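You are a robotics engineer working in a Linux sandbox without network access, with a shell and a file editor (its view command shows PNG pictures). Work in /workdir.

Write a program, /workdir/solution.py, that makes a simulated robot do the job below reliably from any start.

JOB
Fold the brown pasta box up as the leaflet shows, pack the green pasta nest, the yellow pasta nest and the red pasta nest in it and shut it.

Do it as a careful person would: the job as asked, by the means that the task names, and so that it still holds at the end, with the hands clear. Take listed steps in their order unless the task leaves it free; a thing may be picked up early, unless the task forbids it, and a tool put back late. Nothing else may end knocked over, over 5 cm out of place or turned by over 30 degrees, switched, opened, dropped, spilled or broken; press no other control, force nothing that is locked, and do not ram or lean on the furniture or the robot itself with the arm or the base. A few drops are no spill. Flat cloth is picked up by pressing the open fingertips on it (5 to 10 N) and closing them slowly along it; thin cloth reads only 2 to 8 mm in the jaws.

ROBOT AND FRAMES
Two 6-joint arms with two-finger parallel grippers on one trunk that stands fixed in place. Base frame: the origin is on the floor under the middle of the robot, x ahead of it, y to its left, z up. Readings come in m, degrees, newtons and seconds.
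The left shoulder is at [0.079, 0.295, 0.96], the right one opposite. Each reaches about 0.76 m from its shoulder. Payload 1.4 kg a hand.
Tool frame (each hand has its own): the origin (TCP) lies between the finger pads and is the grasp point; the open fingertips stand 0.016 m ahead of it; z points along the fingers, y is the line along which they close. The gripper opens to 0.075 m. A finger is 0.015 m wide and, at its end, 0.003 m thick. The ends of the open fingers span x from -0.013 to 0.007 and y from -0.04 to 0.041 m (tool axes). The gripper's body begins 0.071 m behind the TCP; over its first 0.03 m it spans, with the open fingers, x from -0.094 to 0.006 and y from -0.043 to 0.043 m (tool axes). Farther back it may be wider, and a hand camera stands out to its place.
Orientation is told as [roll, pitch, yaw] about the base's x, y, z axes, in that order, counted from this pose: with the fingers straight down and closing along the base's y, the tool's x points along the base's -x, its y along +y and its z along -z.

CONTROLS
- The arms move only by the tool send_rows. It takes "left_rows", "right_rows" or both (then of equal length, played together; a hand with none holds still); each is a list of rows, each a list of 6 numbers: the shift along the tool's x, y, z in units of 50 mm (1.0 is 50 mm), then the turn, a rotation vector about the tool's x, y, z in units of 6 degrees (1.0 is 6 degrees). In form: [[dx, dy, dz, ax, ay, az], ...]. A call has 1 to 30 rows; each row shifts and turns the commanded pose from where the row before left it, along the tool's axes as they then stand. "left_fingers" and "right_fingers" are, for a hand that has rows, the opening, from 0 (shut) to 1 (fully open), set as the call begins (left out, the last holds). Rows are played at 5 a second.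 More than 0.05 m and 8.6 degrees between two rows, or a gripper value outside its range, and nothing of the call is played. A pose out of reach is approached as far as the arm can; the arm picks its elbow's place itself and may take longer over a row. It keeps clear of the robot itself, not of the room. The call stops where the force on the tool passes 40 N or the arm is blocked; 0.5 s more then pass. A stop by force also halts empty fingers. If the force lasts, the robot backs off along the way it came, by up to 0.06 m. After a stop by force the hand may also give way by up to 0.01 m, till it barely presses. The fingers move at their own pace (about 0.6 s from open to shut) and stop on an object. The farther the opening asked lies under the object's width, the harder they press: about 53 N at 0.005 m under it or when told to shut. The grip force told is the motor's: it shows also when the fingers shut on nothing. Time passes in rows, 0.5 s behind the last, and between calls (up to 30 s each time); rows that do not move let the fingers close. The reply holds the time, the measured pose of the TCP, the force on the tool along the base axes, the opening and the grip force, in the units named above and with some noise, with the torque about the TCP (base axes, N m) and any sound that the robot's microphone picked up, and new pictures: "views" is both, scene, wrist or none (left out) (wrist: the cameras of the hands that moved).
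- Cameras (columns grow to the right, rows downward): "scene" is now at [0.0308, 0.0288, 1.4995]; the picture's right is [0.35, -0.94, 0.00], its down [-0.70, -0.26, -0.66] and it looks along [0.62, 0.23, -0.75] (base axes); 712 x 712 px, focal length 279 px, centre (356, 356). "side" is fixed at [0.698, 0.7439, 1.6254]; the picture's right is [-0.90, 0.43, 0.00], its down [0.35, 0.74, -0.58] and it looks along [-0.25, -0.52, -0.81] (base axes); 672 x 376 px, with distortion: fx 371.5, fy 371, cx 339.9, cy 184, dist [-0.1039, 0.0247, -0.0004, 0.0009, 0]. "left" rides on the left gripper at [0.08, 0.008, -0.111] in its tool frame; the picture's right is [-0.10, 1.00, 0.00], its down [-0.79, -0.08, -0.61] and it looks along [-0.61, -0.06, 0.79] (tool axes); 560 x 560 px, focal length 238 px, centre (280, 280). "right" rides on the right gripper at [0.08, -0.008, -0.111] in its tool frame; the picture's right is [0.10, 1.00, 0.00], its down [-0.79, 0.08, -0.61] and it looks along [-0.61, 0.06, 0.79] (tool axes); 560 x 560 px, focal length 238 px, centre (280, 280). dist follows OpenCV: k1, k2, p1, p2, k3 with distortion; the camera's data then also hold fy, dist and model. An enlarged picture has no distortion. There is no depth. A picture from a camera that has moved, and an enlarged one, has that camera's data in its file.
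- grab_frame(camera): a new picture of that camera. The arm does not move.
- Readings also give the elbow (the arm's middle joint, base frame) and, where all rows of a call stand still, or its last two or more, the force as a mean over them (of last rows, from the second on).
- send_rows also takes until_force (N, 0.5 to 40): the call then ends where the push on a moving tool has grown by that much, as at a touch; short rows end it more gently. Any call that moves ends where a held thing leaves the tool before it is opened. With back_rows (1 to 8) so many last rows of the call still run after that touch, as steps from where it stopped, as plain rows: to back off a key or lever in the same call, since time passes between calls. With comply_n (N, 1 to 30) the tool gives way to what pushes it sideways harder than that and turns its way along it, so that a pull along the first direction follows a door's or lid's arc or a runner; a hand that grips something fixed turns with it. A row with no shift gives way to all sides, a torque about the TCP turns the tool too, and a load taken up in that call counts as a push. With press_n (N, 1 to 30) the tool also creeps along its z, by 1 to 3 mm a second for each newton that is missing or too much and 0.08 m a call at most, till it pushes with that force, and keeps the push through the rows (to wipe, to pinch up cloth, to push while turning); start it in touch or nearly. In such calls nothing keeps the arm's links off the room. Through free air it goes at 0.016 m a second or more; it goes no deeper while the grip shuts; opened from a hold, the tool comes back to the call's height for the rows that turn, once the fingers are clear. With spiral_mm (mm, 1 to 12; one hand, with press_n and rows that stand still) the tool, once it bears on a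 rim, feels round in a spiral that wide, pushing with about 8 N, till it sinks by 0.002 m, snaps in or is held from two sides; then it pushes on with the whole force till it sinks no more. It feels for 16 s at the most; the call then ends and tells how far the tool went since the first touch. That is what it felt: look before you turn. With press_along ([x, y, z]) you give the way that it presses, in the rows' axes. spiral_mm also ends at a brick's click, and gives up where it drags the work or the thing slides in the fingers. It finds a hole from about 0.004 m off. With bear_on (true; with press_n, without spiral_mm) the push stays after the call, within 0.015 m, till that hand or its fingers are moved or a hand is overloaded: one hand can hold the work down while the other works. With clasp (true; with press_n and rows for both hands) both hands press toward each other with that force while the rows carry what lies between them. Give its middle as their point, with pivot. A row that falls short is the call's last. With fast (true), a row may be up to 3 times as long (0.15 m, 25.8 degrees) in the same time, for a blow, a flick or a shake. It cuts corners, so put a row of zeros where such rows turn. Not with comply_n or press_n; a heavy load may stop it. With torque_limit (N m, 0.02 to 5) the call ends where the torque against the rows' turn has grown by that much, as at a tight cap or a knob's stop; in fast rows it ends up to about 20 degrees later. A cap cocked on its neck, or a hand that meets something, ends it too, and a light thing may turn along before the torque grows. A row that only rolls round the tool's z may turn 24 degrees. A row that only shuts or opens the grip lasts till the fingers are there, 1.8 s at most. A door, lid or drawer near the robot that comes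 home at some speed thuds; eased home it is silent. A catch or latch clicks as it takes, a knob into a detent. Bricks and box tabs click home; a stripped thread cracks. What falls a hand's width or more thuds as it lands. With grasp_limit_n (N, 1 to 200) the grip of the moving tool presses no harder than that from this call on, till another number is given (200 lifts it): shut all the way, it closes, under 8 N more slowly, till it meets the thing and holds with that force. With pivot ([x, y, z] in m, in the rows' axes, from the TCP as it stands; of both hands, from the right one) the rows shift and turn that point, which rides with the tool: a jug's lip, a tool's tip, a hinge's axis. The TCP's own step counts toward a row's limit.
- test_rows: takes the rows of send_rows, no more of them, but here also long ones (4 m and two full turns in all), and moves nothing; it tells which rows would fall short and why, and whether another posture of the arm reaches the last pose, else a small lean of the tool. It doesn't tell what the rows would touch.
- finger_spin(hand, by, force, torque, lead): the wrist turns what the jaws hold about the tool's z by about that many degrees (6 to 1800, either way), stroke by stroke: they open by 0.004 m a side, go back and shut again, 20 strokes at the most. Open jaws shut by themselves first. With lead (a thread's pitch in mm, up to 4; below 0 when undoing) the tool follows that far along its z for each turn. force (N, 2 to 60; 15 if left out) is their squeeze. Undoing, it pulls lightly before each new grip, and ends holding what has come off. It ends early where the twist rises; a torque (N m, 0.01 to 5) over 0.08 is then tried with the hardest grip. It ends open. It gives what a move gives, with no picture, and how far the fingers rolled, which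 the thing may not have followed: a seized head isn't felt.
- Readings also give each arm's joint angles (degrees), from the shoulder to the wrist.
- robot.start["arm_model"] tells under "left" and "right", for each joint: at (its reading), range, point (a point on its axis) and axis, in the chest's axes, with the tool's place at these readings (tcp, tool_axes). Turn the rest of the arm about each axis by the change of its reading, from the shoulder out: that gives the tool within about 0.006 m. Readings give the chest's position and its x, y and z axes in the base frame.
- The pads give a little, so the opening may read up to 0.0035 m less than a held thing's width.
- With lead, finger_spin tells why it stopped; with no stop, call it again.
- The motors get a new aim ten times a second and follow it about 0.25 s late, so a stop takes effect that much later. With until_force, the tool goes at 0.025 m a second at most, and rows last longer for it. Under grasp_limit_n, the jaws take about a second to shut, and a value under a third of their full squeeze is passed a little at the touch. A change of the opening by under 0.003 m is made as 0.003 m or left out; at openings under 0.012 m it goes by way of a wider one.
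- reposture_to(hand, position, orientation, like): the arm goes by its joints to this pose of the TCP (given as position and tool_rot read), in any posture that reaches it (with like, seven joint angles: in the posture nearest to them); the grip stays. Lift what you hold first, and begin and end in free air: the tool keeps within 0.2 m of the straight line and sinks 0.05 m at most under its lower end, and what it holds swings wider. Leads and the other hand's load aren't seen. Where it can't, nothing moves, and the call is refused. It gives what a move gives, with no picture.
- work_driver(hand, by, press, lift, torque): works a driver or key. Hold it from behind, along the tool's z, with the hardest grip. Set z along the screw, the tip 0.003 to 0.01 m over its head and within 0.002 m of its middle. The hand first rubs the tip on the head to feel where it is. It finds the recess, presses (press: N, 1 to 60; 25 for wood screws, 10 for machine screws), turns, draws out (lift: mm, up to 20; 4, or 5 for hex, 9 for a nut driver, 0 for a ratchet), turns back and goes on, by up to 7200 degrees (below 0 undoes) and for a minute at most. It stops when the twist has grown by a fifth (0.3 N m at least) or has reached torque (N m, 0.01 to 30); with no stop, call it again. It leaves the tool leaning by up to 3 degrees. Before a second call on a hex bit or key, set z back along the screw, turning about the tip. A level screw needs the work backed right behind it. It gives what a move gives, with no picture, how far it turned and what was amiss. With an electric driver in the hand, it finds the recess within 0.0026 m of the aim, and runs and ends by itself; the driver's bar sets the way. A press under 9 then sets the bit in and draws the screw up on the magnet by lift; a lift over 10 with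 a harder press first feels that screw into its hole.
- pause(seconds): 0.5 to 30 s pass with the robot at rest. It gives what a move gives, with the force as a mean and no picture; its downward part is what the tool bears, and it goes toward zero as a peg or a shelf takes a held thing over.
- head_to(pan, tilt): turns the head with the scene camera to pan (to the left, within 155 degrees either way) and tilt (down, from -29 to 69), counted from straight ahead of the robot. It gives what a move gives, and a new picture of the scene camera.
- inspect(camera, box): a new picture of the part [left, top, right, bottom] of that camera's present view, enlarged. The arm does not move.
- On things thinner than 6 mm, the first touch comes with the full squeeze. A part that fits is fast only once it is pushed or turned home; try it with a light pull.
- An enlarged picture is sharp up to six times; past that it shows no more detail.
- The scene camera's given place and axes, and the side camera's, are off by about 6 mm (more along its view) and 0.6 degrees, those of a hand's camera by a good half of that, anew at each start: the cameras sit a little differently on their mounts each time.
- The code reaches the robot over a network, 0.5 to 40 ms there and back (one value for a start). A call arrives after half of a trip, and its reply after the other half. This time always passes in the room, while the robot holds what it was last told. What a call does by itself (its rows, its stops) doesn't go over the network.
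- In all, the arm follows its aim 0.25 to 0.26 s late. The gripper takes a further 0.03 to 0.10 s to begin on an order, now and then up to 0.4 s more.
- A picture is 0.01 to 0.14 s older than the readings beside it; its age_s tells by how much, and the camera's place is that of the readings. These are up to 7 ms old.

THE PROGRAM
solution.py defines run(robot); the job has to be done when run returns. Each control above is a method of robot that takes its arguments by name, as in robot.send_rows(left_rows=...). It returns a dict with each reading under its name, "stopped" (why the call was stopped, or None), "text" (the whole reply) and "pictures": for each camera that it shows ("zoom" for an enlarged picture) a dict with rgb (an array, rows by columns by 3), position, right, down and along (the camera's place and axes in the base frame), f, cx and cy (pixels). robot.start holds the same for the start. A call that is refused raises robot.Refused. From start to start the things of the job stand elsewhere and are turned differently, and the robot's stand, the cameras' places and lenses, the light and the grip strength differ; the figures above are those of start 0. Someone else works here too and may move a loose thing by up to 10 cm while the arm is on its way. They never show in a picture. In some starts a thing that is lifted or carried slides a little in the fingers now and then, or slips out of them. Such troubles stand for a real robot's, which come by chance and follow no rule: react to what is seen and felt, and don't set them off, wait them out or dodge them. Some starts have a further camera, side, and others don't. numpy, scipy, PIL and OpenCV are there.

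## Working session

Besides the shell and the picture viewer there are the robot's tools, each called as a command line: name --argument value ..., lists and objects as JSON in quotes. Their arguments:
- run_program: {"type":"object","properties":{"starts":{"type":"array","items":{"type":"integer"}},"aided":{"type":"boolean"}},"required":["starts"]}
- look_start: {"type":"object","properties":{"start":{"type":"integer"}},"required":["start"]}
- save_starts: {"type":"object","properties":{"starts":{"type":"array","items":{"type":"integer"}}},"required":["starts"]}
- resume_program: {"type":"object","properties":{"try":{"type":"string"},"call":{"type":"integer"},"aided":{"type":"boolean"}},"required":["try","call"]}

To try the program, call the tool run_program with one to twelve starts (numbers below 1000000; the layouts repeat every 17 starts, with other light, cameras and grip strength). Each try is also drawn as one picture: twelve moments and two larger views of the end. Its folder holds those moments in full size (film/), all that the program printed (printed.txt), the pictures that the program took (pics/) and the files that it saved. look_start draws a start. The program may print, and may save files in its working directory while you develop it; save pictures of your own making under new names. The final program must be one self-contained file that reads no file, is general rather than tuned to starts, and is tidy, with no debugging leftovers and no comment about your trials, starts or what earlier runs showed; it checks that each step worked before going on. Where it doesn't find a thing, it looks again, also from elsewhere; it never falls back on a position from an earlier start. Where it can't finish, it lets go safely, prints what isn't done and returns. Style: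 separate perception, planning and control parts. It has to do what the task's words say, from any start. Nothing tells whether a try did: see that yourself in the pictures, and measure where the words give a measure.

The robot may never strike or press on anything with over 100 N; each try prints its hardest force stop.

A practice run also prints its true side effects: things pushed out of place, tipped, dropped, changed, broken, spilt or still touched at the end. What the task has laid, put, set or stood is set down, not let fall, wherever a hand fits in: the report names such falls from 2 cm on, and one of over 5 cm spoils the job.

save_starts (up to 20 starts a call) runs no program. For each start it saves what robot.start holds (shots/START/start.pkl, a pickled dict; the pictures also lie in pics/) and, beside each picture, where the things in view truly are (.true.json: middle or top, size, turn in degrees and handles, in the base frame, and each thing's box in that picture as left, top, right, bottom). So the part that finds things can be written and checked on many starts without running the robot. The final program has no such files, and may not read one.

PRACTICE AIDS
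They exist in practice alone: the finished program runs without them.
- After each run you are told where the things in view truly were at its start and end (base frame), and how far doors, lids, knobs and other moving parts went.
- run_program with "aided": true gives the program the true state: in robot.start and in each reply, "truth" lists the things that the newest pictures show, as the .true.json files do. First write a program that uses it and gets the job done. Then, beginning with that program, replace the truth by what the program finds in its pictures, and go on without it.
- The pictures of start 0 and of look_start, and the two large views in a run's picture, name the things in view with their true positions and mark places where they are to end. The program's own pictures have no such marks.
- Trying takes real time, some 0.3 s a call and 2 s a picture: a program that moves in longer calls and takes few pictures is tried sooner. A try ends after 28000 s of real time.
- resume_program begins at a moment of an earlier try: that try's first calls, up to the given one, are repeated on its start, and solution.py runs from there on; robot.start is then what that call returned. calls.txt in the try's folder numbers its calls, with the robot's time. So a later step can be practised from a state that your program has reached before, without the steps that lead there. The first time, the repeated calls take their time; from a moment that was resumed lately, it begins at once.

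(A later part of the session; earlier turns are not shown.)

View /tmp/in169.png

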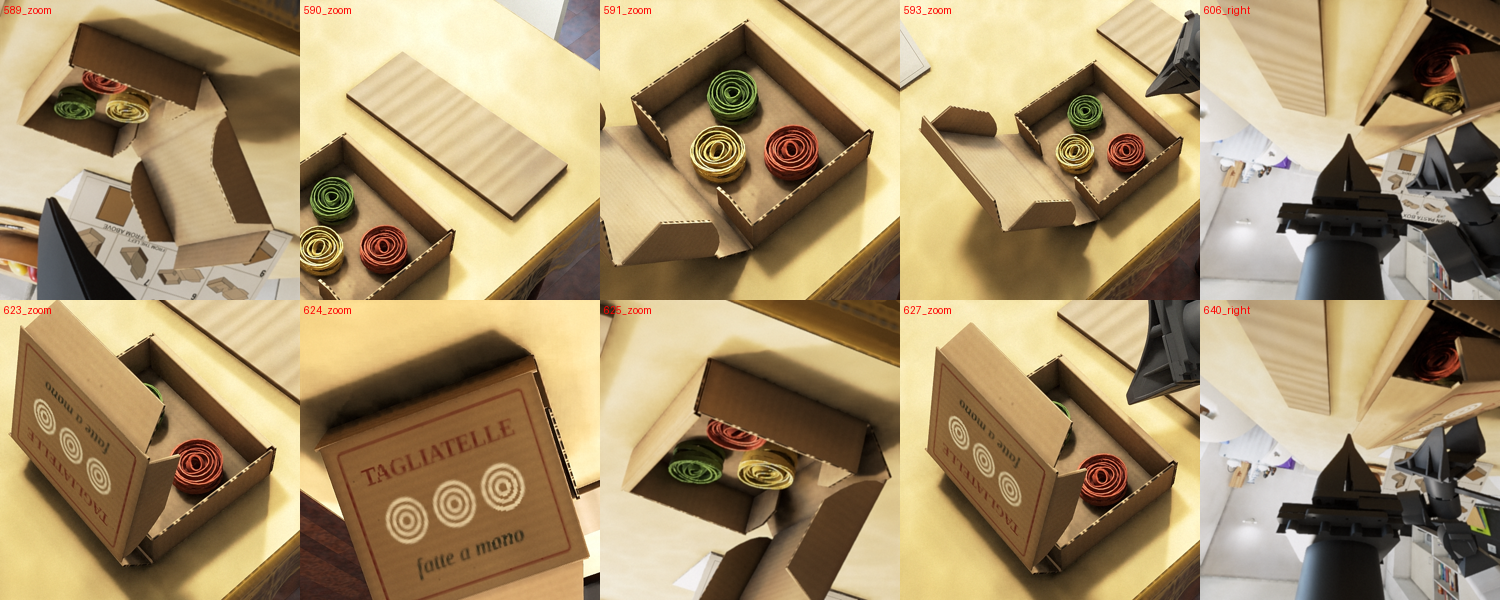

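```bash
cd /workdir && for d in runs/114_start*; do echo "$d: $(ls $d/pics | grep png | tail -16 | sed 's/.png//; s/_zoom/z/' | tr '\n' ' ')"; done; tail -72 runs/114_start169/calls.txt | cut -c1-70 | awk 'NR<=45' | tr '\n' ';' | cut -c1-2500; echo; md5sum solution.py
```

```text
runs/114_start153: 572_right 576z 577z 578z 579z 581_right 585z 590z 591z 592z 593z 595z 608_right 625z 626z 627z 
runs/114_start154: 545z 547_right 552z 557z 558z 559z 560z 562z 569z 570z 571z 573z 586_right 603z 604z 605z 
runs/114_start155: 543z 545z 546z 547z 549_right 553z 558z 559z 560z 561z 562z 564z 577_right 594z 595z 596z 
runs/114_start157: 603_right 607z 612z 613z 614z 615z 616z 618z 626z 627z 628z 630z 643_right 660z 661z 662z 
runs/114_start158: 535z 536z 537z 538z 540_left 544z 549z 550z 551z 552z 553z 555z 569_right 586z 587z 588z 
runs/114_start159: 570z 571z 572z 573z 575_right 579z 584z 585z 586z 587z 588z 590z 603_right 620z 621z 622z 
runs/114_start160: 528_right 532z 537z 538z 539z 540z 541z 544z 551z 552z 553z 555z 568_right 586z 587z 588z 
runs/114_start163: 495z 502z 503z 504z 506_right 510z 515z 516z 517z 518z 519z 521z 534_right 551z 552z 553z 
runs/114_start168: 520_right 524z 530z 531z 532z 533z 534z 536z 543z 544z 545z 547z 561_right 578z 579z 580z 
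runs/114_start169: 582z 587z 588z 589z 590z 591z 593z 606_right 623z 624z 625z 627z 640_right 657z 658z 659z 
533 1160.5 s send_rows;534 1160.5 s inspect;535 1161.2 s inspect;536 1161.7 s inspect;537 1162.2 s inspect;538 1162.3 s inspect;539 1166.3 s send_rows;540 1166.3 s inspect;541 1167.7 s send_rows;542 1172.3 s send_rows;543 1173.3 s send_rows;544 1175.0 s send_rows;545 1176.3 s send_rows;546 1177.7 s send_rows;547 1178.8 s send_rows;548 1179.8 s send_rows;549 1180.8 s send_rows;550 1181.8 s send_rows;551 1188.1 s send_rows;552 1188.1 s grab_frame;553 1189.2 s send_rows;554 1190.3 s send_rows;555 1191.5 s send_rows;556 1192.6 s send_rows;557 1193.7 s send_rows;558 1194.9 s send_rows;559 1195.8 s send_rows;560 1196.8 s send_rows;561 1197.5 s send_rows;562 1198.8 s send_rows;563 1200.2 s send_rows;564 1201.3 s send_rows;565 1202.5 s send_rows;566 1207.4 s send_rows;567 1210.1 s send_rows;568 1214.1 s send_rows;569 1214.2 s inspect;570 1214.9 s inspect;571 1215.4 s inspect;572 1220.5 s send_rows;573 1220.5 s inspect;574 1222.0 s send_rows;575 1225.8 s send_rows;576 1226.8 s send_rows;577 1227.7 s send_rows;

364874d381830ed8e89e86aff3d5c063  solution.py
```

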